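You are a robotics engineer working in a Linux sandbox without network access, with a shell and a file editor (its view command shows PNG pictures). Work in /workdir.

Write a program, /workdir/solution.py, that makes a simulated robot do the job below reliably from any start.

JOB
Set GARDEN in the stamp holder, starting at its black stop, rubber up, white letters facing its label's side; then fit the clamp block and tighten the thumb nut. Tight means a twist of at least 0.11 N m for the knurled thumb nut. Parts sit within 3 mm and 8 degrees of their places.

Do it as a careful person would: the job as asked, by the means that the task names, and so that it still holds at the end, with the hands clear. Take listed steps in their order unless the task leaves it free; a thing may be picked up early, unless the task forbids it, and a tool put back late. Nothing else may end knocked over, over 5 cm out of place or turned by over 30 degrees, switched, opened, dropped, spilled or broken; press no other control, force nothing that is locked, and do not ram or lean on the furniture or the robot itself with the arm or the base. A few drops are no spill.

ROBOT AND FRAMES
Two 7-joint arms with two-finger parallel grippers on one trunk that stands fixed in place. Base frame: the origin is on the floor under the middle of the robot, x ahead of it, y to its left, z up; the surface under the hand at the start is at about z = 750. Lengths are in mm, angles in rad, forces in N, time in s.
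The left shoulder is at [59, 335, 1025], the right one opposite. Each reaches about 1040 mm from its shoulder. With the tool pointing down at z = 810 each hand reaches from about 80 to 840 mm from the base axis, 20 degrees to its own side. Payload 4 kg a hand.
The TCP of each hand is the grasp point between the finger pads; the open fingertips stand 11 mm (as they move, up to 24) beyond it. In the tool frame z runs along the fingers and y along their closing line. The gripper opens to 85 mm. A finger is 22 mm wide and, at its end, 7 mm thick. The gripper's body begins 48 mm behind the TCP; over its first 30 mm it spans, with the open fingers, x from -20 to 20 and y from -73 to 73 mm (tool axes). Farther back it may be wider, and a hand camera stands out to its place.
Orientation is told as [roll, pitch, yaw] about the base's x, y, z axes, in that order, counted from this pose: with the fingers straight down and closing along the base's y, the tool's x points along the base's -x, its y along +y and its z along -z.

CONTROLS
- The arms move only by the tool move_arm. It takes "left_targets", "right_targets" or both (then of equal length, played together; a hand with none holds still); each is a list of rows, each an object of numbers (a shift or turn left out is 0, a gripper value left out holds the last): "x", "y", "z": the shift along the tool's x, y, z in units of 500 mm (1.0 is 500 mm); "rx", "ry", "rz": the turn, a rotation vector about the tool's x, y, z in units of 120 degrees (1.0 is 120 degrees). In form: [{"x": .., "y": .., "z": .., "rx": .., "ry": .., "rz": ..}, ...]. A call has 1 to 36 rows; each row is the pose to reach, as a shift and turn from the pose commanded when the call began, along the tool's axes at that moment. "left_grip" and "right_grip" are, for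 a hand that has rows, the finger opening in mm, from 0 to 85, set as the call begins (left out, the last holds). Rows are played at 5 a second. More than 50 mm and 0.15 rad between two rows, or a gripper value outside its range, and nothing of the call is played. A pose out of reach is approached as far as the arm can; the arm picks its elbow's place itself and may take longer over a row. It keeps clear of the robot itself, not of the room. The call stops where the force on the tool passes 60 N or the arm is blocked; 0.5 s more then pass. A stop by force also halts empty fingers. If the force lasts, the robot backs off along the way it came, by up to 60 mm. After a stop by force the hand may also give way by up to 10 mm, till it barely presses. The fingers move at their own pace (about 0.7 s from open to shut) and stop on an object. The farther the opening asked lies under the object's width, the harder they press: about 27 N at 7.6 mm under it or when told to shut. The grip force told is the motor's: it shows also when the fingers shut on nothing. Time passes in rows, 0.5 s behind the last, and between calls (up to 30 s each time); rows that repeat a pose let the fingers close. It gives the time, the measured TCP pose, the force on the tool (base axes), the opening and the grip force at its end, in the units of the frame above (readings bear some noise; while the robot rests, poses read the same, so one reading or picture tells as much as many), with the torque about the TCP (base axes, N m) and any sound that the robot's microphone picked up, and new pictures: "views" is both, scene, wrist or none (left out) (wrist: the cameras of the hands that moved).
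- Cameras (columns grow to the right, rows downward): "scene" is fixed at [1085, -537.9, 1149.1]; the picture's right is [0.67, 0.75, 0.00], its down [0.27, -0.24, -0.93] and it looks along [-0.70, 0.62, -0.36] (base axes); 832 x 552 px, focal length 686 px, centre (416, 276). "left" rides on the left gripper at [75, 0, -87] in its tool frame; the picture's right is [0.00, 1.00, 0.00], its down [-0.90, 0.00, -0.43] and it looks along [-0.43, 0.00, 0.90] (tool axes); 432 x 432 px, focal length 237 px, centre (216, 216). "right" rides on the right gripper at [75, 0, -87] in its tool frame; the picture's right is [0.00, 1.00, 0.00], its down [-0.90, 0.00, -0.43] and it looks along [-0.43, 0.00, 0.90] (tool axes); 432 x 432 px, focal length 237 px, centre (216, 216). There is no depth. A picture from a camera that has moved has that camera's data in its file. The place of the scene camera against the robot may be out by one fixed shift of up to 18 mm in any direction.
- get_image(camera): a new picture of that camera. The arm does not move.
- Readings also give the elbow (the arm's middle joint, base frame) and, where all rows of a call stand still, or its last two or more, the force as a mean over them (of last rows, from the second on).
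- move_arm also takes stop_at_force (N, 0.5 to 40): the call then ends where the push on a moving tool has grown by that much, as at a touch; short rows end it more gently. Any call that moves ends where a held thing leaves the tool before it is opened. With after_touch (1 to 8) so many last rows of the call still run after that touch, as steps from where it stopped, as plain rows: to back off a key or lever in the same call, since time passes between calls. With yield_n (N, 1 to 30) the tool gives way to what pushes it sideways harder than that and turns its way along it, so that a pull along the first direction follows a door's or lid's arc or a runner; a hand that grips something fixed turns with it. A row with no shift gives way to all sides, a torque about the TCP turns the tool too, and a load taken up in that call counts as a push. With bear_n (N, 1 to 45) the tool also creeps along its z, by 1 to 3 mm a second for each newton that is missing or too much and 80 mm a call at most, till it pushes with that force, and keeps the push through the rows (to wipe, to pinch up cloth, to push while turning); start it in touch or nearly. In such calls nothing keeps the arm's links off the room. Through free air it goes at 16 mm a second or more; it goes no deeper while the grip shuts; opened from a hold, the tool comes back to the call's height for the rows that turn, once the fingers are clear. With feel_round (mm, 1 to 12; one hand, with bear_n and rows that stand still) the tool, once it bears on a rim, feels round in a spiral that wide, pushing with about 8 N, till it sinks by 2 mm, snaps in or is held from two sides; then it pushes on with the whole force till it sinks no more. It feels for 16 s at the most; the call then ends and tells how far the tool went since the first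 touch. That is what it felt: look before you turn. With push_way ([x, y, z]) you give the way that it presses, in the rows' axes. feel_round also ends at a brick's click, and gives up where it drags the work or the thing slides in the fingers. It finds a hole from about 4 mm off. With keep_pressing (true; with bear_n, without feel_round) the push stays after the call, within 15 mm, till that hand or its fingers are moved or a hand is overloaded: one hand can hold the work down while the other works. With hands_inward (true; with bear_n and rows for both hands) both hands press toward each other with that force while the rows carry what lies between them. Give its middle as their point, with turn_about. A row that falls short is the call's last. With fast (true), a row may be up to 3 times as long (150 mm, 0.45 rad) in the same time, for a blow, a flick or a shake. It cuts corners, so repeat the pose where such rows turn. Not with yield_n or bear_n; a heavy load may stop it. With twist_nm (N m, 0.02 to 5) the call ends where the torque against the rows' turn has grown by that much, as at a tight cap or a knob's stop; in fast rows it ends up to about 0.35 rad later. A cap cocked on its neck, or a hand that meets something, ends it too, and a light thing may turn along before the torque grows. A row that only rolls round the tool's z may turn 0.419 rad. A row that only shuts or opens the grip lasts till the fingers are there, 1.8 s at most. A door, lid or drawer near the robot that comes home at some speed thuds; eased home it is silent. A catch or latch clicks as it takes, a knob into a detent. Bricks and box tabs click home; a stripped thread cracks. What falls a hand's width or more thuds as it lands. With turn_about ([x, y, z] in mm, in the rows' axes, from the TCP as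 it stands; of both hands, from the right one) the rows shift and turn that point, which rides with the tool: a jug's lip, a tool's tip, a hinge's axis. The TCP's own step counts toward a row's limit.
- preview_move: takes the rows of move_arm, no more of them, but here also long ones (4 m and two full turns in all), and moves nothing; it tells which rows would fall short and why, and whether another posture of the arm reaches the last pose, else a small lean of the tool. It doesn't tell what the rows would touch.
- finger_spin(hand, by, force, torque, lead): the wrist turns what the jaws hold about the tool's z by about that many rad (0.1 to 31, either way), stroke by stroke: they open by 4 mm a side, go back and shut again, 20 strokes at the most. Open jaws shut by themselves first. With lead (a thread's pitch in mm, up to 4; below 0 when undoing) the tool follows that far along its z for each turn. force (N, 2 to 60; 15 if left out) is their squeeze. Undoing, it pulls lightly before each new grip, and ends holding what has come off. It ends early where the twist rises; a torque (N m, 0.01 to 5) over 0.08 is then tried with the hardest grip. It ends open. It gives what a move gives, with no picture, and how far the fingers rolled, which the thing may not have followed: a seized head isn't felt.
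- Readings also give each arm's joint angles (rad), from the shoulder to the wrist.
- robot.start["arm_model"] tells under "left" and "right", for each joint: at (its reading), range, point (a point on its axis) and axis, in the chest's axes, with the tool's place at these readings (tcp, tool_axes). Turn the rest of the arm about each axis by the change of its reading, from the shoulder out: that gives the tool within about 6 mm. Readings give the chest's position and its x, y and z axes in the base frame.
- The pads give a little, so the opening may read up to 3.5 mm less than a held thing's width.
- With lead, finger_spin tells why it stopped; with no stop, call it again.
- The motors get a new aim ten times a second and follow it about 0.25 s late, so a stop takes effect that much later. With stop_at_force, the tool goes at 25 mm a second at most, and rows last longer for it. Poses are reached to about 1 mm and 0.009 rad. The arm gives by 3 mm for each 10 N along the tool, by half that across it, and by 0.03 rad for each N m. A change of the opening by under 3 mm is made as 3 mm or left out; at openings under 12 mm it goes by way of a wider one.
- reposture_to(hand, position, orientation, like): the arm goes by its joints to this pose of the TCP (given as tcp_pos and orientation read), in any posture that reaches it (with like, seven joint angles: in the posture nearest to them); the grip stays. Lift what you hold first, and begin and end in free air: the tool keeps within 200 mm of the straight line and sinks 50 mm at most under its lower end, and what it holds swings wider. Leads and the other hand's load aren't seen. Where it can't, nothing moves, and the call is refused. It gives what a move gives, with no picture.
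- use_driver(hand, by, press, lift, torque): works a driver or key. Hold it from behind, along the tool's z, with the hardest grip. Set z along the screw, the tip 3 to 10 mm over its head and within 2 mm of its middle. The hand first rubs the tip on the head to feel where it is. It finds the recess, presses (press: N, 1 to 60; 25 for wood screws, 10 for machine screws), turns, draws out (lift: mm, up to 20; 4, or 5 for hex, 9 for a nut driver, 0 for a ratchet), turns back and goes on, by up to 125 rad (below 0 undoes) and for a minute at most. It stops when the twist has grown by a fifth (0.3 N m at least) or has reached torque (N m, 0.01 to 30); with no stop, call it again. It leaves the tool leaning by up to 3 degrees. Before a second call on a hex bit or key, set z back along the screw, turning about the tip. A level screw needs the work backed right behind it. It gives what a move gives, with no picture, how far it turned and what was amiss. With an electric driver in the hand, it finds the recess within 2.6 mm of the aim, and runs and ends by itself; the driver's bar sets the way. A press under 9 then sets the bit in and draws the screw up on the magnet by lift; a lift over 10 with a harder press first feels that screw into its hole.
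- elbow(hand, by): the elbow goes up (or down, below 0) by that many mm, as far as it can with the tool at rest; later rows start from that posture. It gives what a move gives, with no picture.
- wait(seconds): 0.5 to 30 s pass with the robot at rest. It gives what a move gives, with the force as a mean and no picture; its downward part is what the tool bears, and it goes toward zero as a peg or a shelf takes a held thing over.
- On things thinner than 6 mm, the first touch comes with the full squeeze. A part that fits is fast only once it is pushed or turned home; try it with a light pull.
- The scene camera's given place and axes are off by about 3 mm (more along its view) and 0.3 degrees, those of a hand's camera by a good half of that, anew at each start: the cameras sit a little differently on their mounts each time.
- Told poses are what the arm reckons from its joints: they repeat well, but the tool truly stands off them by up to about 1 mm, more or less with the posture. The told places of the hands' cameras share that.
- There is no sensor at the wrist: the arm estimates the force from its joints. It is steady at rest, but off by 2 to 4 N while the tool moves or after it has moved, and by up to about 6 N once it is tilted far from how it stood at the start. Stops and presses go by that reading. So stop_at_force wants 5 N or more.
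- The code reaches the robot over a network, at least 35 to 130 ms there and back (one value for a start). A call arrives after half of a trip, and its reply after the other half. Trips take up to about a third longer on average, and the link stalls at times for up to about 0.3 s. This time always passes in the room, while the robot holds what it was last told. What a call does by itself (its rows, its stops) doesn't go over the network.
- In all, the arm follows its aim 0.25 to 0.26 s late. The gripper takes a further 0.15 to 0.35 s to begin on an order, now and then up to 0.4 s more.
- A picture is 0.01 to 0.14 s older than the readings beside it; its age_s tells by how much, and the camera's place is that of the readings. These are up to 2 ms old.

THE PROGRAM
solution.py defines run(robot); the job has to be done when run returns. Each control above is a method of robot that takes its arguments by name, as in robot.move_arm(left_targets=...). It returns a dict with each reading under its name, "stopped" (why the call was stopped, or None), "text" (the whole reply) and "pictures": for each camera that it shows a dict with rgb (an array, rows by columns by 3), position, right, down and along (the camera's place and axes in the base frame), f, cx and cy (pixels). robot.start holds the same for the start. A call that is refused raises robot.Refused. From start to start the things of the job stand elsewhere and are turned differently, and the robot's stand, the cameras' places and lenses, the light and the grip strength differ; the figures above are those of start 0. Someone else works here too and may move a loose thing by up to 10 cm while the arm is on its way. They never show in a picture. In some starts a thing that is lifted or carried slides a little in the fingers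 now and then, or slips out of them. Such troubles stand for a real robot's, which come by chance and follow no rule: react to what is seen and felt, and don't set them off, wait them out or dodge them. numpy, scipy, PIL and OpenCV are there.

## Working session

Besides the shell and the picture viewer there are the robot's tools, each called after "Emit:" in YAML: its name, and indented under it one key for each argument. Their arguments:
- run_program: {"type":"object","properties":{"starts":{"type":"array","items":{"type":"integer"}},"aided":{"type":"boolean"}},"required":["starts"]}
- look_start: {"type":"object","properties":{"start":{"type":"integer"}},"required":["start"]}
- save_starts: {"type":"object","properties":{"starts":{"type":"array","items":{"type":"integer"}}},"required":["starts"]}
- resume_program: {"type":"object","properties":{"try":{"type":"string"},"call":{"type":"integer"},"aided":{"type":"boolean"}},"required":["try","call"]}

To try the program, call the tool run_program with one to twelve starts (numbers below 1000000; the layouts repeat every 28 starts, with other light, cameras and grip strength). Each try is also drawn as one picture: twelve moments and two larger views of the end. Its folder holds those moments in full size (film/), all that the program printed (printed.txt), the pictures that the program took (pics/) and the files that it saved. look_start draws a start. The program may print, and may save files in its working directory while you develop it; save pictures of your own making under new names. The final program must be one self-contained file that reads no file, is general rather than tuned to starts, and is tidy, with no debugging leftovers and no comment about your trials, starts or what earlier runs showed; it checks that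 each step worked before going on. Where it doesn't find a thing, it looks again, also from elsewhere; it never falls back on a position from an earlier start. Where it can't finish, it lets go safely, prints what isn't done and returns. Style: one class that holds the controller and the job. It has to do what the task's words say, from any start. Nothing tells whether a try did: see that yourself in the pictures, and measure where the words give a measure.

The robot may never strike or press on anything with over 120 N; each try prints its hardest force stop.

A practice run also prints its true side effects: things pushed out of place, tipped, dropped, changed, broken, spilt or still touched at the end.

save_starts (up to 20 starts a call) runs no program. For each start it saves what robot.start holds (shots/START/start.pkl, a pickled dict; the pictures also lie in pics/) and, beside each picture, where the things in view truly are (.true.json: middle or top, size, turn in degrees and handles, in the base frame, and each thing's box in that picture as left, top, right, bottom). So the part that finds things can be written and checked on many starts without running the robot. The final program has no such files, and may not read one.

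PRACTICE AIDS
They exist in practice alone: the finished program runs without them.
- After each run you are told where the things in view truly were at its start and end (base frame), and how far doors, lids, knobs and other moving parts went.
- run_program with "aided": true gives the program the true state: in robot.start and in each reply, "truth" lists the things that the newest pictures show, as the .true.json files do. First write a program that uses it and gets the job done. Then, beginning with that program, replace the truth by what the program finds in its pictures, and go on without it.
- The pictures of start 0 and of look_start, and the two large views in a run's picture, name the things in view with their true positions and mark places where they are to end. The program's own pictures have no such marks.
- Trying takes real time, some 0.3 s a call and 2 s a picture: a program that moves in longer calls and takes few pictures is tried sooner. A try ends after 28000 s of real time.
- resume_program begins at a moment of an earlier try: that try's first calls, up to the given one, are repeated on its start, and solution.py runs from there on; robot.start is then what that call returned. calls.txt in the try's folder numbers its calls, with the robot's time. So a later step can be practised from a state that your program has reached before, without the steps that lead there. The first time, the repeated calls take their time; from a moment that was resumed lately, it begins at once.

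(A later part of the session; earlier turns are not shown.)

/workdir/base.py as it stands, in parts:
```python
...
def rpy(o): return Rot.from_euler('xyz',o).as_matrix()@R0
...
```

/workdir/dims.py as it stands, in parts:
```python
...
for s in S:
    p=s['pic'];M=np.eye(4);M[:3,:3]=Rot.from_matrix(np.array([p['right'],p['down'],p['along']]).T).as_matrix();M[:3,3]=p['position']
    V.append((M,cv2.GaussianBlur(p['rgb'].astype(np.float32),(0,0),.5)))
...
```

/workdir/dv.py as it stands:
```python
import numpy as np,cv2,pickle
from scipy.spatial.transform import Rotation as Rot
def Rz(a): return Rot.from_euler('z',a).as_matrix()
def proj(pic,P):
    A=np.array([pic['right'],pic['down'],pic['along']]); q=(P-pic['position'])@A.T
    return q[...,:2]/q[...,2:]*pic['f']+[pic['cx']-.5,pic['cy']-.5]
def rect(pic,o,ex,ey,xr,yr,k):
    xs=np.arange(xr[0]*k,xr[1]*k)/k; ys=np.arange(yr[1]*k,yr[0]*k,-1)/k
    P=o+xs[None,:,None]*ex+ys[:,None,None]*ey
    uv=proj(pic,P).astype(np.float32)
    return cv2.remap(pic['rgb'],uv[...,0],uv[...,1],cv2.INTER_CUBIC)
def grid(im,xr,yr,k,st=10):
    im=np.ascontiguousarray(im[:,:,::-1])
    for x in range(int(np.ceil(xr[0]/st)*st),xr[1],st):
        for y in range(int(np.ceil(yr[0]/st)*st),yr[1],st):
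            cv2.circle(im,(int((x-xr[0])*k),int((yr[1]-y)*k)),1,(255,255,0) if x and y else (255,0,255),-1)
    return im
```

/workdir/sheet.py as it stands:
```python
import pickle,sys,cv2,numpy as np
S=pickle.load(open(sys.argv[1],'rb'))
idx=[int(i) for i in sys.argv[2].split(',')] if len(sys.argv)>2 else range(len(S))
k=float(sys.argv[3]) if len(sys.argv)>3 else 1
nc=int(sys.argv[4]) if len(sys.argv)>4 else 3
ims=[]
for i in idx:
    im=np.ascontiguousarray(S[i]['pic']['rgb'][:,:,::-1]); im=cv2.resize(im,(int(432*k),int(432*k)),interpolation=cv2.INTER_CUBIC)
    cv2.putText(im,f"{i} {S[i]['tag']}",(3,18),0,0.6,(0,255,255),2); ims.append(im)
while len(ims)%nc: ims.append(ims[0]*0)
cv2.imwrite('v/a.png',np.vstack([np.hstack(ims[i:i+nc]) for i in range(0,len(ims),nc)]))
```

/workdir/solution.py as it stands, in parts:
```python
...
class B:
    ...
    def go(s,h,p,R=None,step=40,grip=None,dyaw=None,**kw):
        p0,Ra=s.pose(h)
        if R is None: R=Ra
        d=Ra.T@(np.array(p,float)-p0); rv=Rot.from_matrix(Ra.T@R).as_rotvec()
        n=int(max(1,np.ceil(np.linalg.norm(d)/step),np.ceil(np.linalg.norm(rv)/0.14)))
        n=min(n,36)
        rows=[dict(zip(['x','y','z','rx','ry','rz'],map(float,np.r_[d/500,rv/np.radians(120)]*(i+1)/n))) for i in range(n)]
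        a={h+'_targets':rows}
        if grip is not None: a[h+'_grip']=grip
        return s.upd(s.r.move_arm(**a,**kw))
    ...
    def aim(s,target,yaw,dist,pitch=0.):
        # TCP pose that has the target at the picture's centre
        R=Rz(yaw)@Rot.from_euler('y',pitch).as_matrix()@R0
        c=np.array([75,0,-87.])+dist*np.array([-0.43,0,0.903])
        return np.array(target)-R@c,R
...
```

Emit:
run_program:
  starts: [2,3]

```text
start 2: the program ran to its end; ended at 90 s after 70 calls; force stops 0; side effects: none; picture: runs/007_start2/film.png
truly, at the start (base frame, mm): stamp holder middle [624.0, 99.0, 779.0], turned -175.0 degrees; letter g block middle [486.0, -111.0, 775.0], turned 111.0 degrees; letter a block middle [566.0, 239.0, 775.0], turned 88.0 degrees; letter r block middle [533.0, 394.0, 775.0], turned -54.0 degrees; letter d block middle [539.0, -135.0, 775.0], turned 68.0 degrees; letter e block middle [695.0, 193.0, 775.0], turned 99.0 degrees; letter n block middle [664.0, 237.0, 775.0], turned 61.0 degrees; clamp block middle [516.0, 203.0, 767.0], turned -109.0 degrees; knurled thumb nut middle [494.0, 13.0, 765.0], turned -64.0 degrees; letter o block middle [580.0, -34.0, 775.0], turned -86.0 degrees; letter t block middle [645.0, -104.0, 775.0], turned -83.0 degrees; green craft board middle [590.0, 136.0, 754.0], turned -90.0 degrees; letter s block middle [581.0, 371.0, 775.0], turned -86.0 degrees
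truly, at the end (base frame, mm): stamp holder middle [624.0, 99.0, 779.0], turned -175.0 degrees; letter g block middle [486.0, -111.0, 775.0], turned 111.0 degrees; letter a block middle [566.0, 239.0, 775.0], turned 88.0 degrees; letter r block middle [533.0, 394.0, 775.0], turned -54.0 degrees; letter d block middle [539.0, -135.0, 775.0], turned 68.0 degrees; letter e block middle [695.0, 193.0, 775.0], turned 99.0 degrees; letter n block middle [664.0, 237.0, 775.0], turned 61.0 degrees; clamp block middle [516.0, 203.0, 767.0], turned -109.0 degrees; knurled thumb nut middle [494.0, 13.0, 765.0], turned -64.0 degrees; letter t block middle [645.0, -104.0, 775.0], turned -83.0 degrees; double-sided tape roll middle [788.0, -238.0, 754.0], turned 177.0 degrees; wide script tape roll middle [825.0, -151.0, 770.0], turned -121.0 degrees; letter o block middle [580.0, -34.0, 775.0], turned -86.0 degrees; playground photo middle [861.0, -208.0, 751.0], its own corners [[799.0, -181.0, 751.0], [813.0, -256.0, 751.0], [923.0, -235.0, 751.0], [909.0, -160.0, 751.0]], 100% lying open; botanical book page middle [858.0, -228.0, 750.0], its own corners [[770.0, -190.0, 750.0], [805.0, -308.0, 750.0], [947.0, -266.0, 750.0], [912.0, -148.0, 750.0]], 100% lying open; poem page middle [885.0, -306.0, 751.0], its own corners [[833.0, -195.0, 751.0], [766.0, -335.0, 750.0], [937.0, -415.0, 763.0], [1005.0, -278.0, 750.0]], 100% lying open
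truly, parts that move: bead page marker turns from -100 (shut) to 100 (open) degrees: 0.4 at the start, 0.4 to 0.4 on the way, 0.4 at the end; bead page marker turns from -100 (shut) to 100 (open) degrees: 0.4 at the start, 0.4 to 0.4 on the way, 0.4 at the end

start 3: the program ran to its end; ended at 92 s after 70 calls; force stops 0; side effects: none; picture: runs/007_start3/film.png
truly, at the start (base frame, mm): stamp holder middle [701.0, -49.0, 779.0], turned -17.0 degrees; letter g block middle [572.0, 9.0, 775.0], turned -47.0 degrees; letter a block middle [703.0, 273.0, 775.0], turned 172.0 degrees; letter r block middle [748.0, 98.0, 760.0], turned -93.0 degrees; letter d block middle [715.0, -183.0, 775.0], turned 51.0 degrees; letter e block middle [603.0, 136.0, 775.0], turned 110.0 degrees; letter n block middle [670.0, 149.0, 775.0], turned -157.0 degrees; clamp block middle [565.0, 183.0, 767.0], turned 3.0 degrees; knurled thumb nut middle [534.0, -171.0, 765.0], turned 159.0 degrees; letter s block middle [586.0, 260.0, 775.0], turned -86.0 degrees; letter o block middle [588.0, -145.0, 775.0], turned -86.0 degrees; green craft board middle [597.0, 25.0, 754.0], turned -90.0 degrees; letter t block middle [653.0, -215.0, 775.0], turned -83.0 degrees; pen cap middle [749.0, 340.0, 756.0], turned -88.0 degrees; black journal pen middle [747.0, 394.0, 755.0], turned -88.0 degrees; curl of backing paper middle [816.0, 62.0, 753.0], its own corners [[845.0, 72.0, 750.0], [797.0, 35.0, 750.0], [797.0, 35.0, 756.0], [845.0, 72.0, 756.0]], 77% lying open
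truly, at the end (base frame, mm): stamp holder middle [701.0, -49.0, 779.0], turned -17.0 degrees; letter g block middle [572.0, 9.0, 775.0], turned -47.0 degrees; letter a block middle [703.0, 273.0, 775.0], turned 172.0 degrees; letter r block middle [748.0, 98.0, 760.0], turned -93.0 degrees; letter d block middle [715.0, -183.0, 775.0], turned 51.0 degrees; letter e block middle [603.0, 136.0, 775.0], turned 110.0 degrees; letter n block middle [670.0, 149.0, 775.0], turned -157.0 degrees; clamp block middle [565.0, 183.0, 767.0], turned 3.0 degrees; knurled thumb nut middle [534.0, -171.0, 765.0], turned 159.0 degrees; letter t block middle [653.0, -215.0, 775.0], turned -83.0 degrees; letter o block middle [588.0, -145.0, 775.0], turned -86.0 degrees; wide script tape roll middle [825.0, -251.0, 770.0], turned -121.0 degrees; double-sided tape roll middle [788.0, -338.0, 754.0], turned 177.0 degrees; small kraft tape roll middle [860.0, -223.0, 756.0], turned -168.0 degrees; playground photo middle [861.0, -308.0, 751.0], its own corners [[799.0, -281.0, 751.0], [813.0, -356.0, 751.0], [923.0, -335.0, 751.0], [909.0, -260.0, 751.0]], 100% lying open; bead page marker middle [843.0, -37.0, 755.0], turned to 0.4 degrees (shut -100.0, open 100.0)
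truly, parts that move: bead page marker turns from -100 (shut) to 100 (open) degrees: 0.4 at the start, 0.4 to 0.4 on the way, 0.4 at the end; bead page marker turns from -100 (shut) to 100 (open) degrees: 0.4 at the start, 0.4 to 0.4 on the way, 0.4 at the end; bead page marker turns from -100 (shut) to 100 (open) degrees: 0.4 at the start, 0.4 to 0.4 on the way, 0.4 at the end
```

```bash
cd /workdir; python3 -c "
import pickle,glob,numpy as np
np.set_printoptions(precision=2,suppress=True,linewidth=150)
for f in sorted(glob.glob('runs/*/log.pkl')):
    L=pickle.load(open(f,'rb'));print(f)
    for l in L[:14]: print('  ',l[0],l[1],l[2],l[4],l[5])
    for t in dict.fromkeys(l[0] for l in L):
        E=np.array([l[1] for l in L if l[0]==t]);print(t,E.mean(0),E.std(0))
"
```

```text
runs/007_start2/log.pkl
   long [ 0.31  0.25  0.    1.4  -1.43 -1.76] [-2.5, 0.9, 1.5] None 2.2
   same [ 0.21  0.25  0.    1.38 -4.25  0.24] [-1.9, 0.7, 0.9] None 3.0
   down30 [ 0.31  0.15  0.   -0.02 -2.83  0.24] [-2.1, -1.0, -0.2] None 4.0
   small [ 0.24  0.57  0.5   1.38 -4.25  0.24] [-2.0, -1.2, -0.4] None 4.8
   same2 [ 0.24  0.57  0.4   1.38 -4.25  0.24] [-2.0, -1.2, -0.4] None 6.2
   down3 [ 0.24  0.47  0.6  -0.02 -2.83  0.24] [-2.3, -1.4, 0.2] None 7.4
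   down10 [ 0.84  0.17  0.4   1.38 -4.25  0.24] [-1.6, -1.4, -0.9] None 9.0
   long [ 0.65  0.64  0.1  -5.66  0.13 -1.15] [-2.6, -0.2, -2.4] None 12.1
   same [ 0.65  0.24  0.5  -4.96 -0.6   0.85] [-2.6, -0.2, -2.3] None 12.9
   down30 [ 0.05 -0.36  0.1  -4.9   2.23  0.85] [-1.8, 0.1, -0.8] None 13.9
   small [ 0.47  0.4   0.6  -4.96 -0.6   0.85] [-2.2, 0.2, -1.0] None 14.7
   same2 [ 0.57  0.4   0.6  -4.96 -0.6   0.85] [-2.2, 0.3, -1.0] None 16.1
   down3 [ 0.17  0.1   0.6  -4.96 -0.6   0.85] [-0.6, 0.0, -0.7] None 17.3
   down10 [ 0.47  0.1   0.2  -3.52  0.78  0.85] [-2.2, -0.4, 0.0] None 18.9
long [ 0.15  0.06  0.17  0.28 -1.85  0.56] [0.39 0.38 0.41 2.79 2.75 1.6 ]
same [ 0.23  0.05  0.22  0.35 -2.13  1.36] [0.21 0.23 0.25 1.94 2.32 1.85]
down30 [ 0.36 -0.1   0.13  0.03 -1.51  1.56] [0.3  0.24 0.33 1.88 2.16 1.73]
small [ 0.38  0.09  0.4   0.3  -2.04  1.56] [0.3  0.33 0.34 1.91 2.32 1.73]
same2 [ 0.41  0.06  0.37  0.2  -2.13  1.36] [0.31 0.33 0.29 1.95 2.03 1.85]
down3 [ 0.33 -0.02  0.21 -0.03 -1.8   1.36] [0.18 0.27 0.4  1.8  1.68 1.85]
down10 [ 0.32 -0.06  0.26  0.12 -1.44  1.36] [0.35 0.19 0.25 1.45 2.26 1.85]
runs/007_start3/log.pkl
   long [ 0.91  0.15  0.2   3.54  0.67 -3.76] [0.9, -1.9, -0.5] None 2.0
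   same [ 0.21 -0.25 -0.4   4.23 -1.46 -1.76] [0.9, -2.1, -0.1] None 2.8
   down30 [-0.29 -0.45 -0.5   2.83 -0.03 -1.76] [-0.1, -0.3, -0.6] None 3.8
   small [-0.36 -0.03 -0.3   4.23 -1.46 -1.76] [-0.2, -0.4, -1.1] None 4.6
   same2 [-0.36 -0.03 -0.3   4.23 -1.46 -1.76] [-0.2, -0.1, -1.1] None 6.0
   down3 [-0.16  0.17  0.1   2.83 -0.03 -1.76] [0.9, -0.1, -0.4] None 7.2
   down10 [-0.36  0.27 -0.6   2.83 -0.03 -1.76] [0.8, 0.5, 0.8] None 8.7
   long [-0.35  0.24 -0.3   0.79  3.52 -3.16] [0.5, -2.1, -1.0] None 11.7
   same [-0.25 -0.16  0.2   2.89  2.77  0.84] [0.4, -1.8, -1.1] None 12.5
   down30 [ 0.15 -0.36 -0.6   2.89  2.77  0.84] [0.3, -1.7, 0.7] None 13.5
   small [-0.03  0.   -0.6   2.89  2.77  0.84] [0.5, -1.1, 0.5] None 14.3
   same2 [-0.13  0.1  -0.5   2.89  2.77  0.84] [0.5, -1.0, 0.7] None 15.7
   down3 [-0.03  0.1  -0.4   2.89  2.77  0.84] [-0.3, -0.5, 0.5] None 16.9
   down10 [ 0.17  0.   -0.2   2.89  2.77  0.84] [-0.4, -0.8, 1.5] None 18.5
long [-0.04  0.01  0.22  0.53  0.33 -0.24] [0.39 0.33 0.31 3.19 3.38 2.15]
same [ 0.01 -0.07  0.32  0.36 -0.3   0.06] [0.22 0.13 0.38 2.32 2.95 1.09]
down30 [ 0.12  0.01 -0.   -0.13  0.47 -0.24] [0.27 0.29 0.4  2.54 2.76 1.36]
small [-0.1  -0.12  0.12  0.45 -0.03 -0.14] [0.31 0.27 0.41 2.32 2.67 1.42]
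same2 [-0.08 -0.11  0.14  0.45 -0.03  0.06] [0.3  0.28 0.37 2.32 2.67 1.09]
down3 [ 0.   -0.22  0.34  0.05  0.45 -0.14] [0.26 0.28 0.43 2.71 2.44 1.42]
down10 [ 0.03 -0.08 -0.03 -0.14  0.46 -0.04] [0.24 0.27 0.49 2.52 2.3  1.53]
```

```bash
cd /workdir; mkdir -p src; cat > src/a_geom.py <<'E'
"""Sets GARDEN in the stamp holder, fits the clamp block and tightens the thumb nut.

Every part is found by fitting a model of its edges and colours to the pictures of the hand
cameras. Lengths are in mm and angles in rad. A pose is a 4 x 4 matrix in the base frame.
"""
import functools
import itertools
from types import SimpleNamespace

import cv2
import numpy as np
from scipy.spatial.transform import Rotation

WORD = "GARDEN"
HANDS = ("left", "right")
X, Y, Z = np.eye(3)

# The table and the craft board on it.
TABLE_Z = 750.0
BOARD_SIZE = np.array([580.0, 235.0, 9.0])
BOARD_Z = TABLE_Z + BOARD_SIZE[2]

# The holder's frame has its origin in the middle of its bounding box, x from the stop to the
# stud and the label on the -y side. A block's z points to its rubber, its white letter to -y.
SIZES = {"block": (20.0, 20.0, 32.6), "clamp": (64.0, 20.0, 17.0), "nut": (22.0, 22.0, 13.0),
         "holder": (200.0, 44.0, 40.0), "board": tuple(BOARD_SIZE)}
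FLOOR_Z, RAIL_Z, STOP_Z, STUD_Z = -8.0, 2.0, 10.0, 20.0
STOP_X, STUD_X = -91.0, 63.4
CHANNEL, RAIL = 21.0, 4.0


# ------------------------------------------------------------------------------------ geometry

def turn(axis, angle):
    """The rotation matrix (or one for each angle) about an axis."""
    return Rotation.from_rotvec(np.multiply.outer(angle, axis)).as_matrix()


def pose_of(place=(0, 0, 0), axes=np.eye(3)):
    pose = np.eye(4)
    pose[:3, :3], pose[:3, 3] = axes, place
    return pose


def twist(six):
    """The pose of a shift followed by a rotation vector."""
    return pose_of(six[:3], Rotation.from_rotvec(six[3:]).as_matrix())


def untwist(pose):
    return np.r_[pose[:3, 3], Rotation.from_matrix(pose[:3, :3]).as_rotvec()]


def inverse(pose):
    return pose_of(-pose[:3, :3].T @ pose[:3, 3], pose[:3, :3].T)


def apply(pose, points):
    return points @ pose[:3, :3].T + pose[:3, 3]


def shifted(pose, shift):
    """The pose moved along the base's axes."""
    return pose_of(pose[:3, 3] + shift, pose[:3, :3])


def unit(vectors):
    return vectors / np.maximum(np.linalg.norm(vectors, axis=-1, keepdims=True), 1e-9)


def angle_between(a, b):
    return float(np.arccos(np.clip(unit(a) @ unit(b), -1, 1)))


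def swing(a, b):
    """The shortest rotation vector that takes direction a to direction b."""
    return unit(np.cross(a, b)) * angle_between(a, b)


def grid(xs, ys):
    return np.stack(np.meshgrid(xs, ys, indexing="ij"), -1).reshape(-1, 2)


def corners(boxes):
    """The eight corners of each box; a box is its lowest and its highest corner."""
    pick = np.array(list(itertools.product((0, 1), repeat=3)))
    return np.asarray(boxes, float)[:, pick, np.arange(3)]


def box_distance(points, boxes):
    """The signed distance of each point from the nearest of the boxes."""
    over = np.maximum(boxes[:, 0] - points[..., None, :], points[..., None, :] - boxes[:, 1])
    return (np.linalg.norm(np.maximum(over, 0), axis=-1) + np.minimum(over.max(-1), 0)).min(-1)


def crosses(points, eye, boxes):
    """Whether the line from each point to the eye passes through one of the boxes."""
    ray = (eye - points)[:, None] + 1e-9
    near = (boxes[:, 0] + 0.3 - points[:, None]) / ray
    far = (boxes[:, 1] - 0.3 - points[:, None]) / ray
    enter, leave = np.minimum(near, far).max(-1), np.maximum(near, far).min(-1)
    return ((enter < leave) & (leave > 0) & (enter < 1)).any(-1)


# ------------------------------------------------------------------------------ gripper and arm

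DOWN = np.diag([-1.0, 1.0, -1.0])
CAMERA_AT = np.array([75.0, 0.0, -87.0])
CAMERA_ALONG = np.array([-0.43, 0.0, 0.903])
OPEN = 85.0


def tip_length(opening):
    """How far the fingertips stand beyond the TCP."""
    return float(np.interp(opening, (0, 12, 20, 30, 44, 54, 64, 75, 85),
                           (24.4, 24.6, 24.3, 23.6, 22.1, 20.4, 18.1, 14.9, 11.2)))


def finger_boxes(opening):
    """The two fingers with their linkages, as boxes in the tool frame."""
    tip, inner = tip_length(opening), opening / 2
    one = np.array([[(-11, inner, tip - 12), (11, inner + 7.5, tip)],
                    [(-11, inner, tip - 38), (11, inner + 12, tip - 12)],
                    [(-19, inner + 2, tip - 56), (19, inner + 22, tip - 38)],
                    [(-20, min(inner, 26), -80), (20, min(inner + 48, 73), tip - 56)]])
    return np.concatenate([one, np.sort(one * (1, -1, 1), axis=1)])


def gripper_boxes(opening):
    """Fingers, palm, body, camera and wrist, as boxes in the tool frame."""
    return np.concatenate([finger_boxes(opening), [[(-20, -40, -80), (20, 40, -48)],
                                                   [(-42, -48, -160), (42, 48, -78)],
                                                   [(40, -28, -130), (97, 28, -72)],
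                                                   [(-50, -50, -330), (50, 50, -160)]]])


def arm_geometry(model, chest):
    """The shoulder's place and the lengths of the links, from the robot's own arm model."""
    points = np.array(model["point"])
    return SimpleNamespace(
        shoulder=apply(chest, np.r_[points[0, :2], points[1, 2]]),
        upper=np.linalg.norm(points[3] - points[1]), fore=np.linalg.norm(points[5] - points[3]),
        hand=np.linalg.norm(model["tcp"] - points[5]),
        roll_sign=np.sign(np.dot(model["axis"][6], model["tool_axes"][2])))


def posture(arm, tool):
    """How an arm stands, elbow up, with its tool at a pose: spare reach and the wrist's angles."""
    along = tool[:3, 2]
    span = tool[:3, 3] - arm.hand * along - arm.shoulder
    length = np.linalg.norm(span)
    out = span / length
    up = unit(Z - out[2] * out)
    dip = np.arccos(min(1.0, (arm.fore ** 2 + length ** 2 - arm.upper ** 2) / (2 * arm.fore * length)))
    fore = np.cos(dip) * out - np.sin(dip) * up
    under = -np.sin(dip) * out - np.cos(dip) * up
    return SimpleNamespace(
        spare=arm.upper + arm.fore - length, length=length, bend=angle_between(fore, along),
        swivel=angle_between(under, along - (along @ fore) * fore),
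        roll=-np.arctan2(fore @ tool[:3, 1], fore @ tool[:3, 0]))


def strain(arm, tool, spare=16.0):
    """Zero for a pose that suits the arm, more near its limits and infinite beyond them."""
    at = posture(arm, tool)
    if (at.spare < spare or at.length < 300 or not 0.45 < at.bend < 1.85 or at.swivel > 1.9
            or abs(at.roll) > 2.55):
        return np.inf
    return max(0.0, 1 - at.spare / 50) + max(0.0, abs(at.roll) - 2.0) + max(0.0, 0.8 - at.bend)
E
cat > t1.py <<'E'
exec(open('src/a_geom.py').read())
import pickle
from dv import proj
from base import rpy
S=pickle.load(open('runs/005_start0/shots.pkl','rb'))
def draw(pic,tool,boxes,k,crop=None):
    im=(255*(pic['rgb'][:,:,::-1]/255.)**.55).astype(np.uint8)
    im=cv2.resize(im,None,fx=k,fy=k,interpolation=cv2.INTER_CUBIC)
    for c in corners(boxes):
        u=(proj(pic,apply(tool,c))+.5)*k
        cv2.polylines(im,[cv2.convexHull(u.astype(np.int32))],True,(0,255,255),1)
    return im
ims=[]
for i in (0,2,4):
    r=S[i]['read'];tool=pose_of(r['right_tcp_pos'],rpy(r['right_orientation']))
    ims.append(draw(S[i]['pic'],tool,gripper_boxes(r['right_width'])[:9],1.3)[250:])
    arm=arm_geometry(pickle.load(open('shots/0/start.pkl','rb'))['arm_model']['right'],pose_of((0,0,1024.8)))
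for s in S[7::4]:
    r=s['read'];tool=pose_of(r['right_tcp_pos'],rpy(r['right_orientation']));print(posture(arm,tool),r['right_joint angles'][3:])
print(arm)
top=np.hstack(ims);b=[]
for s,h in ((0,'right'),(1,'right'),(5,'left')):
    d=pickle.load(open(f'shots/{s}/start.pkl','rb'));tool=pose_of(d[h+'_tcp_pos'],rpy(d[h+'_orientation']))
    im=draw(d['pictures']['scene'],tool,gripper_boxes(85),3);u=proj(d['pictures']['scene'],tool[:3,3])*3
    b.append(cv2.getRectSubPix(im,(top.shape[1]//3,480),(float(u[0]),float(u[1])-170)))
b=np.hstack(b)
cv2.imwrite('v/a.png',np.vstack([top[:,:b.shape[1]],b]))
E
python3 t1.py
```

```text
namespace(spare=np.float64(120.36403828722348), length=np.float64(614.8858581376904), bend=1.0917078295185436, swivel=0.0019650090626916862, roll=np.float64(3.021414122667239)) [1.148, 0.908, 1.333, 2.738]
namespace(spare=np.float64(122.20124709661877), length=np.float64(613.0486493282951), bend=1.0876934667838423, swivel=0.011120622832450877, roll=np.float64(-1.9804684023652586)) [1.162, 0.707, 1.232, 1.545]
namespace(spare=np.float64(127.14969442307586), length=np.float64(608.100202001838), bend=1.0750953989376657, swivel=0.0017725481555943912, roll=np.float64(-0.6776162905211034)) [1.194, 0.478, 1.14, 0.372]
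namespace(spare=np.float64(127.33422402715837), length=np.float64(607.9156723977555), bend=1.073584378509759, swivel=0.00047378302611907714, roll=np.float64(0.6374093338622822)) [1.203, 0.227, 1.087, -0.784]
namespace(spare=np.float64(123.08060076942536), length=np.float64(612.1692956554886), bend=1.08729200728465, swivel=0.0037109621462151623, roll=np.float64(1.7325969244230774)) [1.187, -0.014, 1.089, -1.723]
namespace(shoulder=array([  60. , -330. , 1024.8]), upper=np.float64(420.8623171537219), fore=np.float64(314.38757927119195), hand=np.float64(309.5013731795063), roll_sign=np.float64(-1.0))
```

View /workdir/v/a.png

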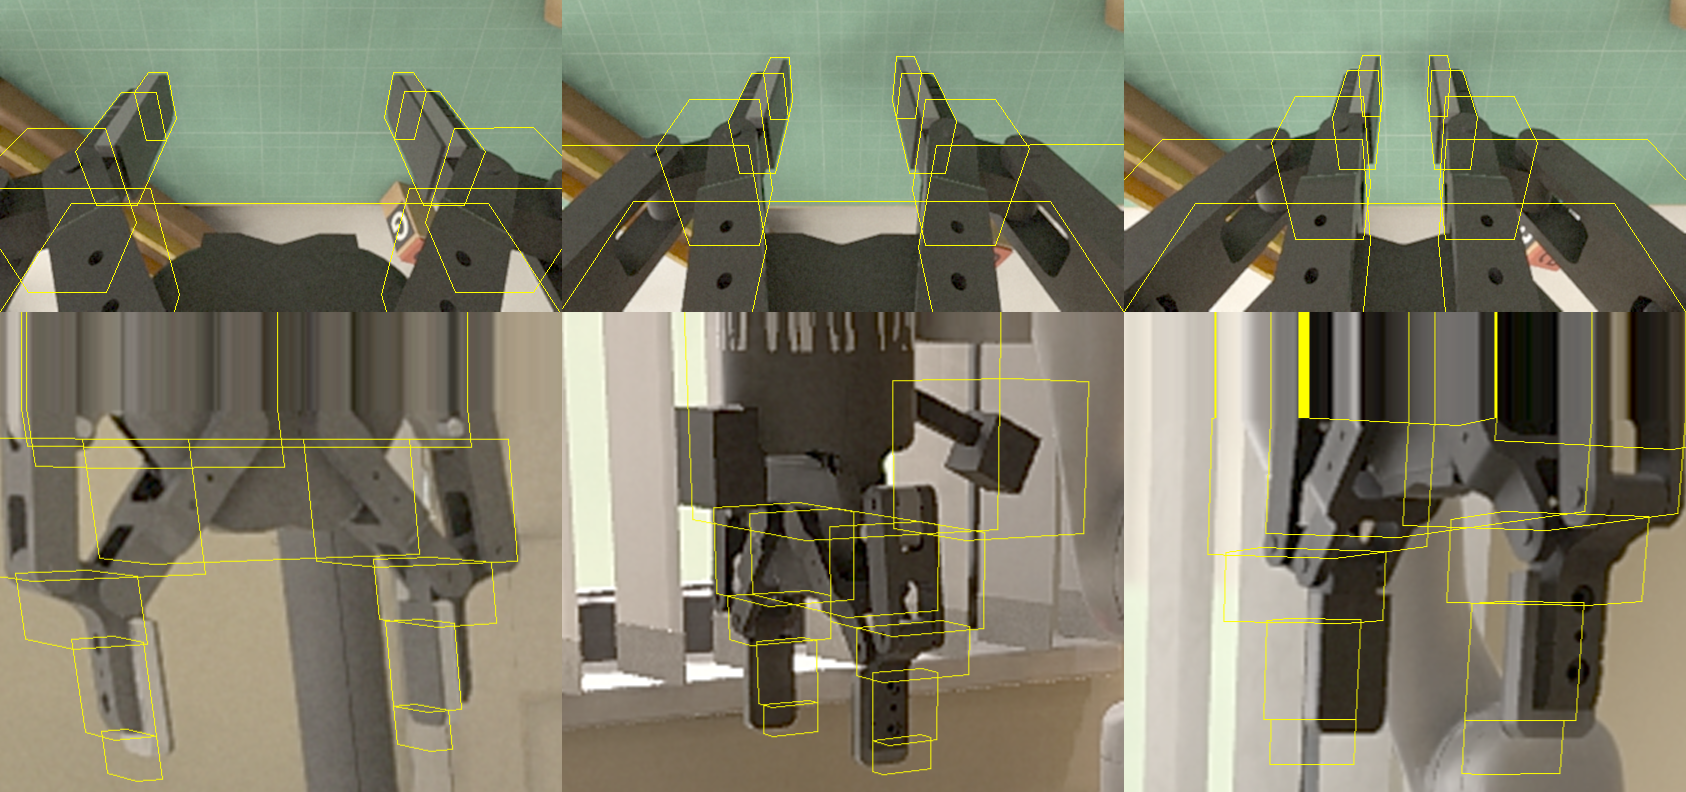

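```bash
cd /workdir; python3 - <<'E'
s=open('src/a_geom.py').read()
a=s.index('    one = np.array([[(-11, inner, tip - 12)');b=s.index('    return np.concatenate([one,')
s=s[:a]+'''    one = np.array([[(-11, inner, tip - 38), (11, inner + 7.5, tip)],
                    [(-8, inner + 4, tip - 46), (8, inner + 13.5, tip - 6)],
                    [(-16, inner, tip - 58), (16, inner + 32, tip - 44)],
                    [(-20, min(inner, 26), -80), (20, min(inner + 52, 73), tip - 54)]])
'''+s[b:]
s=s.replace('[(-42, -48, -160), (42, 48, -78)]','[(-65, -48, -160), (42, 48, -78)]').replace('[(40, -28, -130), (97, 28, -72)]','[(40, -22, -135), (100, 22, -80)]')
s=s.replace('CAMERA_ALONG = np.array([-0.43, 0.0, 0.903])\n','')
s+='''

def lowest(pose, points):
    return apply(pose, points)[..., 2].min()


def between(start, goal, roll=None, step=35.0):
    """Poses at even steps from start to goal; roll picks the way round about the tool's z."""
    lean = swing(start[:3, 2], goal[:3, 2])
    rest = (Rotation.from_rotvec(lean).as_matrix() @ start[:3, :3]).T @ goal[:3, :3]
    spin = np.arctan2(rest[1, 0], rest[0, 0])
    if roll is not None:
        spin += 2 * np.pi * round((roll - spin) / (2 * np.pi))
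    shift = goal[:3, 3] - start[:3, 3]
    count = int(max(np.linalg.norm(shift) / step, np.hypot(np.linalg.norm(lean), spin) / 0.14)) + 1
    return [pose_of(start[:3, 3] + k * shift,
                    Rotation.from_rotvec(k * lean).as_matrix() @ start[:3, :3] @ turn(Z, k * spin))
            for k in np.arange(1, count + 1) / count]
'''
open('src/a_geom.py','w').write(s)
E
cat > collect.py <<'E'
import pickle
SAFE_Z = BOARD_Z + 55.0
def camera_pose(p):
    return pose_of(p["position"], Rotation.from_matrix(np.array([p["right"], p["down"], p["along"]]).T).as_matrix())
def rough_board(pictures):
    xs, ys = np.arange(200, 1050, 5.0), np.arange(-700, 700, 5.0)
    pts = np.c_[grid(xs, ys), np.full(len(xs) * len(ys), BOARD_Z)]
    votes, seen = np.zeros(len(pts)), np.zeros(len(pts))
    for p in pictures.values():
        q = apply(inverse(camera_pose(p)), pts)
        u = (q[:, :2] / q[:, 2:] * p["f"] + [p["cx"], p["cy"]]).astype(int)
        rgb = cv2.blur(p["rgb"], (3, 3)).astype(float)
        ok = (q[:, 2] > 0) & (u >= 0).all(1) & (u < rgb.shape[1::-1]).all(1)
        c = rgb[u[ok, 1], u[ok, 0]]
        lit = c.max(1) > 45
        votes[ok] += lit * np.where((c[:, 1] > 1.15 * c[:, 0]) & (c[:, 1] > c[:, 2]), 1, -1); seen[ok] += lit
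    votes = (votes / np.maximum(seen, 1)).reshape(len(xs), len(ys)).astype(np.float32)
    best = []
    offs = np.c_[grid(np.arange(-66, 67) * 5.0, np.arange(-66, 67) * 5.0), np.zeros(133 * 133)]
    for yaw in np.radians(np.arange(0, 180, 3)):
        k = (np.abs(offs @ turn(Z, yaw))[:, :2] < BOARD_SIZE[:2] / 2).all(1).reshape(133, 133).astype(np.float32)
        m = cv2.filter2D(votes, -1, k / k.sum(), borderType=cv2.BORDER_CONSTANT)
        i, j = np.unravel_index(m.argmax(), m.shape); best.append((m[i, j], xs[i], ys[j], yaw))
    return max(best)
class C:
    def __init__(s, robot):
        s.robot, s.reading = robot, robot.start
        chest = pose_of(robot.start["chest position"], np.array(robot.start["chest axes"]).T)
        s.arms = {h: arm_geometry(robot.start["arm_model"][h], chest) for h in HANDS}
        s.aim = {h: s.tool(h) for h in HANDS}; s.shots = []; s.parked = set(); s.log=[]
        s.truth = {t['name']: t for t in robot.start['truth']}
    def tool(s, h):
        return pose_of(s.reading[h + "_tcp_pos"], Rotation.from_euler("xyz", s.reading[h + "_orientation"]).as_matrix() @ DOWN)
    def play(s, h, poses, grip=None):
        for i in range(0, len(poses), 21):
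            rows = [untwist(inverse(s.aim[h]) @ p) / np.repeat([500, np.radians(120)], 3) for p in poses[i:i + 21]]
            a = {h + "_targets": [dict(zip(("x", "y", "z", "rx", "ry", "rz"), map(float, r))) for r in rows]}
            if grip is not None: a[h + "_grip"] = grip
            s.reading = s.robot.move_arm(**a); s.aim[h] = poses[i:i + 21][-1]
            e = untwist(inverse(s.aim[h]) @ s.tool(h)); s.log.append((h,e,s.reading[h+'_joint angles'],posture(s.arms[h],s.aim[h]).__dict__))
            if s.reading["stopped"] or np.linalg.norm(e[:3]) > 3 or np.linalg.norm(e[3:]) > .02:
                print("SHORT", h, e.round(3), s.reading["stopped"], s.reading[h + "_joint angles"]); s.aim[h] = s.tool(h)
    def travel(s, h, goal, grip=None):
        arm = s.arms[h]
        roll = posture(arm, goal).roll - arm.roll_sign * s.reading[h + "_joint angles"][6]
        s.play(h, between(s.aim[h], goal, roll), grip); s.parked.discard(h)
    def use(s, h):
        o = HANDS[h == "left"]; side = 1 if o == "left" else -1
        if o not in s.parked:
            s.travel(o, pose_of((360, side * 540, 1000), turn(Z, side * 2.4) @ DOWN)); s.parked.add(o)
    def look(s, point, heading, distance, off, tag, grip=85):
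        best = []
        for h, dy, lean in itertools.product(HANDS, np.radians(np.arange(-180, 180, 15)), (0, .2, .4, .6)):
            out = unit((point - s.arms[h].shoulder) * (1, 1, 0))
            R = turn(np.cross(out, Z), lean) @ turn(Z, heading + dy) @ DOWN
            p = pose_of(point - R @ (CAMERA_AT + distance * np.array([-np.sin(off), 0, np.cos(off)])), R)
            p = shifted(p, Z * max(0, SAFE_Z - lowest(p, corners(gripper_boxes(grip)))))
            best.append((strain(s.arms[h], p) + abs(dy) + 2 * lean + (h in s.parked) * .4 + max(0, -point[1] * np.sign(s.arms[h].shoulder[1])) / 150, h, p))
        c, h, p = min(best, key=lambda b: b[0])
        if not np.isfinite(c): print("no view", tag); return
        s.use(h); s.travel(h, p, grip); s.play(h, [p])
        o = s.robot.get_image(camera=h)
        for t in o['truth']: s.truth[t['name']] = t
        s.shots.append(dict(tag=tag, cam=h, pic=o['pictures'][h], tool=s.tool(h), width=s.reading[h + '_width'], truth=dict(s.truth)))
def run(robot):
    c = C(robot)
    sc, x, y, yaw = rough_board(robot.start["pictures"]); t = c.truth['green craft board']
    print('board', round(sc, 2), x - t['centre'][0], y - t['centre'][1], round(np.degrees(yaw) - 180 - t['yaw']))
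    B = pose_of((x, y, 770), turn(Z, yaw))
    cells = [(a, b) for b in (80, -80) for a in (-290, -145)] + [(0, -80), (0, 80)] + [(a, b) for b in (80, -80) for a in (145, 290)]
    for a, b in cells:
        d = -B[:3, 1] * np.sign(b)
        c.look(apply(B, np.array([a, b, 0.])), np.arctan2(d[1], d[0]), 200, 0.17, 'survey')
    rng = np.random.default_rng(int(x + y + 2000))
    names = [f'letter {l} block' for l in 'garden'] + ['clamp block', 'knurled thumb nut', 'stamp holder']
    for n in sorted(names, key=lambda n: -c.truth[n]['centre'][1]):
        t = c.truth[n]
        hd = np.radians(t['yaw']) + np.pi / 2 * rng.integers(4) if 'holder' not in n else np.radians(t['yaw']) + np.pi * rng.integers(2)
        c.look(np.array(t['centre']), hd, 175 if 'holder' in n else 150, 0.3 if 'holder' in n else 0.48, n, 85 if 'holder' in n else 32)
    pickle.dump(c.shots, open('shots.pkl', 'wb')); pickle.dump(c.log, open('log.pkl', 'wb'))
E
cat src/a_geom.py collect.py > solution.py
```

```text
(no output)
```

Emit:
run_program:
  starts: [8,15]
  aided: true

```text
start 8: the program ran to its end; ended at 96 s after 62 calls; force stops 0; side effects: none; picture: runs/008_start8/film.png
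truly, at the start (base frame, mm): stamp holder middle [707.0, -108.0, 779.0], turned 175.0 degrees; letter g block middle [528.0, -380.0, 775.0], turned -85.0 degrees; letter a block middle [698.0, 56.0, 775.0], turned 113.0 degrees; letter r block middle [551.0, -293.0, 775.0], turned -174.0 degrees; letter d block middle [524.0, -142.0, 775.0], turned 24.0 degrees; letter e block middle [497.0, -54.0, 775.0], turned -99.0 degrees; letter n block middle [571.0, -134.0, 775.0], turned -156.0 degrees; clamp block middle [459.0, -203.0, 760.0], turned -90.0 degrees; knurled thumb nut middle [668.0, -401.0, 760.0], turned -172.0 degrees; letter s block middle [598.0, 143.0, 775.0], turned -87.0 degrees; letter o block middle [593.0, -262.0, 775.0], turned -87.0 degrees; letter t block middle [657.0, -333.0, 775.0], turned -84.0 degrees; green craft board middle [605.0, -92.0, 754.0], turned -91.0 degrees; double-sided tape roll middle [788.0, -438.0, 754.0], turned 177.0 degrees; pen cap middle [749.0, 240.0, 756.0], turned -88.0 degrees; wide script tape roll middle [825.0, -351.0, 770.0], turned -121.0 degrees
truly, at the end (base frame, mm): stamp holder middle [707.0, -108.0, 779.0], turned 175.0 degrees; letter g block middle [528.0, -380.0, 775.0], turned -85.0 degrees; letter a block middle [698.0, 56.0, 775.0], turned 113.0 degrees; letter r block middle [551.0, -293.0, 775.0], turned -174.0 degrees; letter d block middle [524.0, -142.0, 775.0], turned 24.0 degrees; letter e block middle [497.0, -54.0, 775.0], turned -99.0 degrees; letter n block middle [571.0, -134.0, 775.0], turned -156.0 degrees; clamp block middle [459.0, -203.0, 760.0], turned -90.0 degrees; knurled thumb nut middle [668.0, -401.0, 760.0], turned -172.0 degrees; letter t block middle [657.0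, -333.0, 775.0], turned -84.0 degrees; double-sided tape roll middle [788.0, -438.0, 754.0], turned 177.0 degrees; letter o block middle [593.0, -262.0, 775.0], turned -87.0 degrees; wide script tape roll middle [825.0, -351.0, 770.0], turned -121.0 degrees; botanical book page middle [858.0, -428.0, 750.0], its own corners [[770.0, -390.0, 750.0], [805.0, -508.0, 750.0], [947.0, -466.0, 750.0], [912.0, -348.0, 750.0]], 100% lying open; playground photo middle [861.0, -408.0, 751.0], its own corners [[799.0, -381.0, 751.0], [813.0, -456.0, 751.0], [923.0, -435.0, 751.0], [909.0, -360.0, 751.0]], 100% lying open; small kraft tape roll middle [860.0, -324.0, 756.0], turned -168.0 degrees
truly, parts that move: bead page marker turns from -100 (shut) to 100 (open) degrees: 0.4 at the start, 0.4 to 0.4 on the way, 0.4 at the end; bead page marker turns from -100 (shut) to 100 (open) degrees: 0.4 at the start, 0.4 to 0.4 on the way, 0.4 at the end; bead page marker turns from -100 (shut) to 100 (open) degrees: 0.4 at the start, 0.4 to 0.4 on the way, 0.4 at the end; checked page turns from 0 (shut) to 180 (open) degrees: -0 at the start, -0 to -0 on the way, -0 at the end
board 0.65 -10.0 2.0 1

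start 15: the program ran to its end; ended at 110 s after 64 calls; force stops 0; side effects: none; picture: runs/008_start15/film.png
truly, at the start (base frame, mm): stamp holder middle [721.0, -62.0, 779.0], turned 173.0 degrees; letter g block middle [719.0, -172.0, 775.0], turned -175.0 degrees; letter a block middle [686.0, 66.0, 775.0], turned 150.0 degrees; letter r block middle [732.0, 37.0, 775.0], turned 65.0 degrees; letter d block middle [585.0, -177.0, 775.0], turned 27.0 degrees; letter e block middle [836.0, 25.0, 760.0], turned 9.0 degrees; letter n block middle [637.0, 63.0, 775.0], turned -121.0 degrees; clamp block middle [718.0, 186.0, 767.0], turned -71.0 degrees; knurled thumb nut middle [644.0, -248.0, 765.0], turned -154.0 degrees; letter o block middle [680.0, -136.0, 775.0], turned -86.0 degrees; letter t block middle [744.0, -207.0, 775.0], turned -83.0 degrees; letter s block middle [682.0, 269.0, 775.0], turned -86.0 degrees; green craft board middle [691.0, 34.0, 754.0], turned -90.0 degrees
truly, at the end (base frame, mm): stamp holder middle [721.0, -62.0, 779.0], turned 173.0 degrees; letter g block middle [719.0, -172.0, 775.0], turned -175.0 degrees; letter a block middle [686.0, 66.0, 775.0], turned 150.0 degrees; letter r block middle [732.0, 37.0, 775.0], turned 65.0 degrees; letter d block middle [585.0, -177.0, 775.0], turned 27.0 degrees; letter e block middle [836.0, 25.0, 760.0], turned 9.0 degrees; letter n block middle [637.0, 63.0, 775.0], turned -121.0 degrees; clamp block middle [718.0, 186.0, 767.0], turned -71.0 degrees; knurled thumb nut middle [644.0, -248.0, 765.0], turned -154.0 degrees; letter t block middle [744.0, -207.0, 775.0], turned -83.0 degrees; letter o block middle [680.0, -136.0, 775.0], turned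 -86.0 degrees; double-sided tape roll middle [888.0, -338.0, 754.0], turned 177.0 degrees; green craft board middle [691.0, 34.0, 754.0], turned -90.0 degrees; playground photo middle [961.0, -308.0, 751.0], its own corners [[899.0, -281.0, 751.0], [913.0, -356.0, 751.0], [1023.0, -335.0, 751.0], [1009.0, -260.0, 751.0]], 100% lying open; botanical book page middle [958.0, -328.0, 750.0], its own corners [[870.0, -291.0, 750.0], [905.0, -408.0, 750.0], [1047.0, -366.0, 750.0], [1012.0, -248.0, 750.0]], 100% lying open; bead page marker middle [943.0, -38.0, 755.0], turned to 0.4 degrees (shut -100.0, open 100.0)
truly, parts that move: bead page marker turns from -100 (shut) to 100 (open) degrees: 0.4 at the start, 0.4 to 0.4 on the way, 0.4 at the end; blue page turns from 0 (shut) to 180 (open) degrees: -0 at the start, -0 to -0 on the way, -0 at the end; checked page turns from 0 (shut) to 180 (open) degrees: -0 at the start, -0 to -0 on the way, -0 at the end; squared page turns from 0 (shut) to 180 (open) degrees: 180 at the start, 180 to 180 on the way, 180 at the end; bead page marker turns from -100 (shut) to 100 (open) degrees: 0.4 at the start, 0.4 to 0.4 on the way, 0.4 at the end; bead page marker turns from -100 (shut) to 100 (open) degrees: 0.4 at the start, 0.4 to 0.4 on the way, 0.4 at the end; journal front cover turns from 0 (shut) to 180 (open) degrees: 180 at the start, 180 to 180 on the way, 180 at the end
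board 0.42 -6.0 6.0 0
```

```bash
cd /workdir; python3 sheet.py $(ls -d runs/*_start8 | tail -1)/shots.pkl 0,1,2,3,4,5,6,7,8,9,10,11,12,13,14,15,16,17,18 0.8 5
```

```text
(no output)
```

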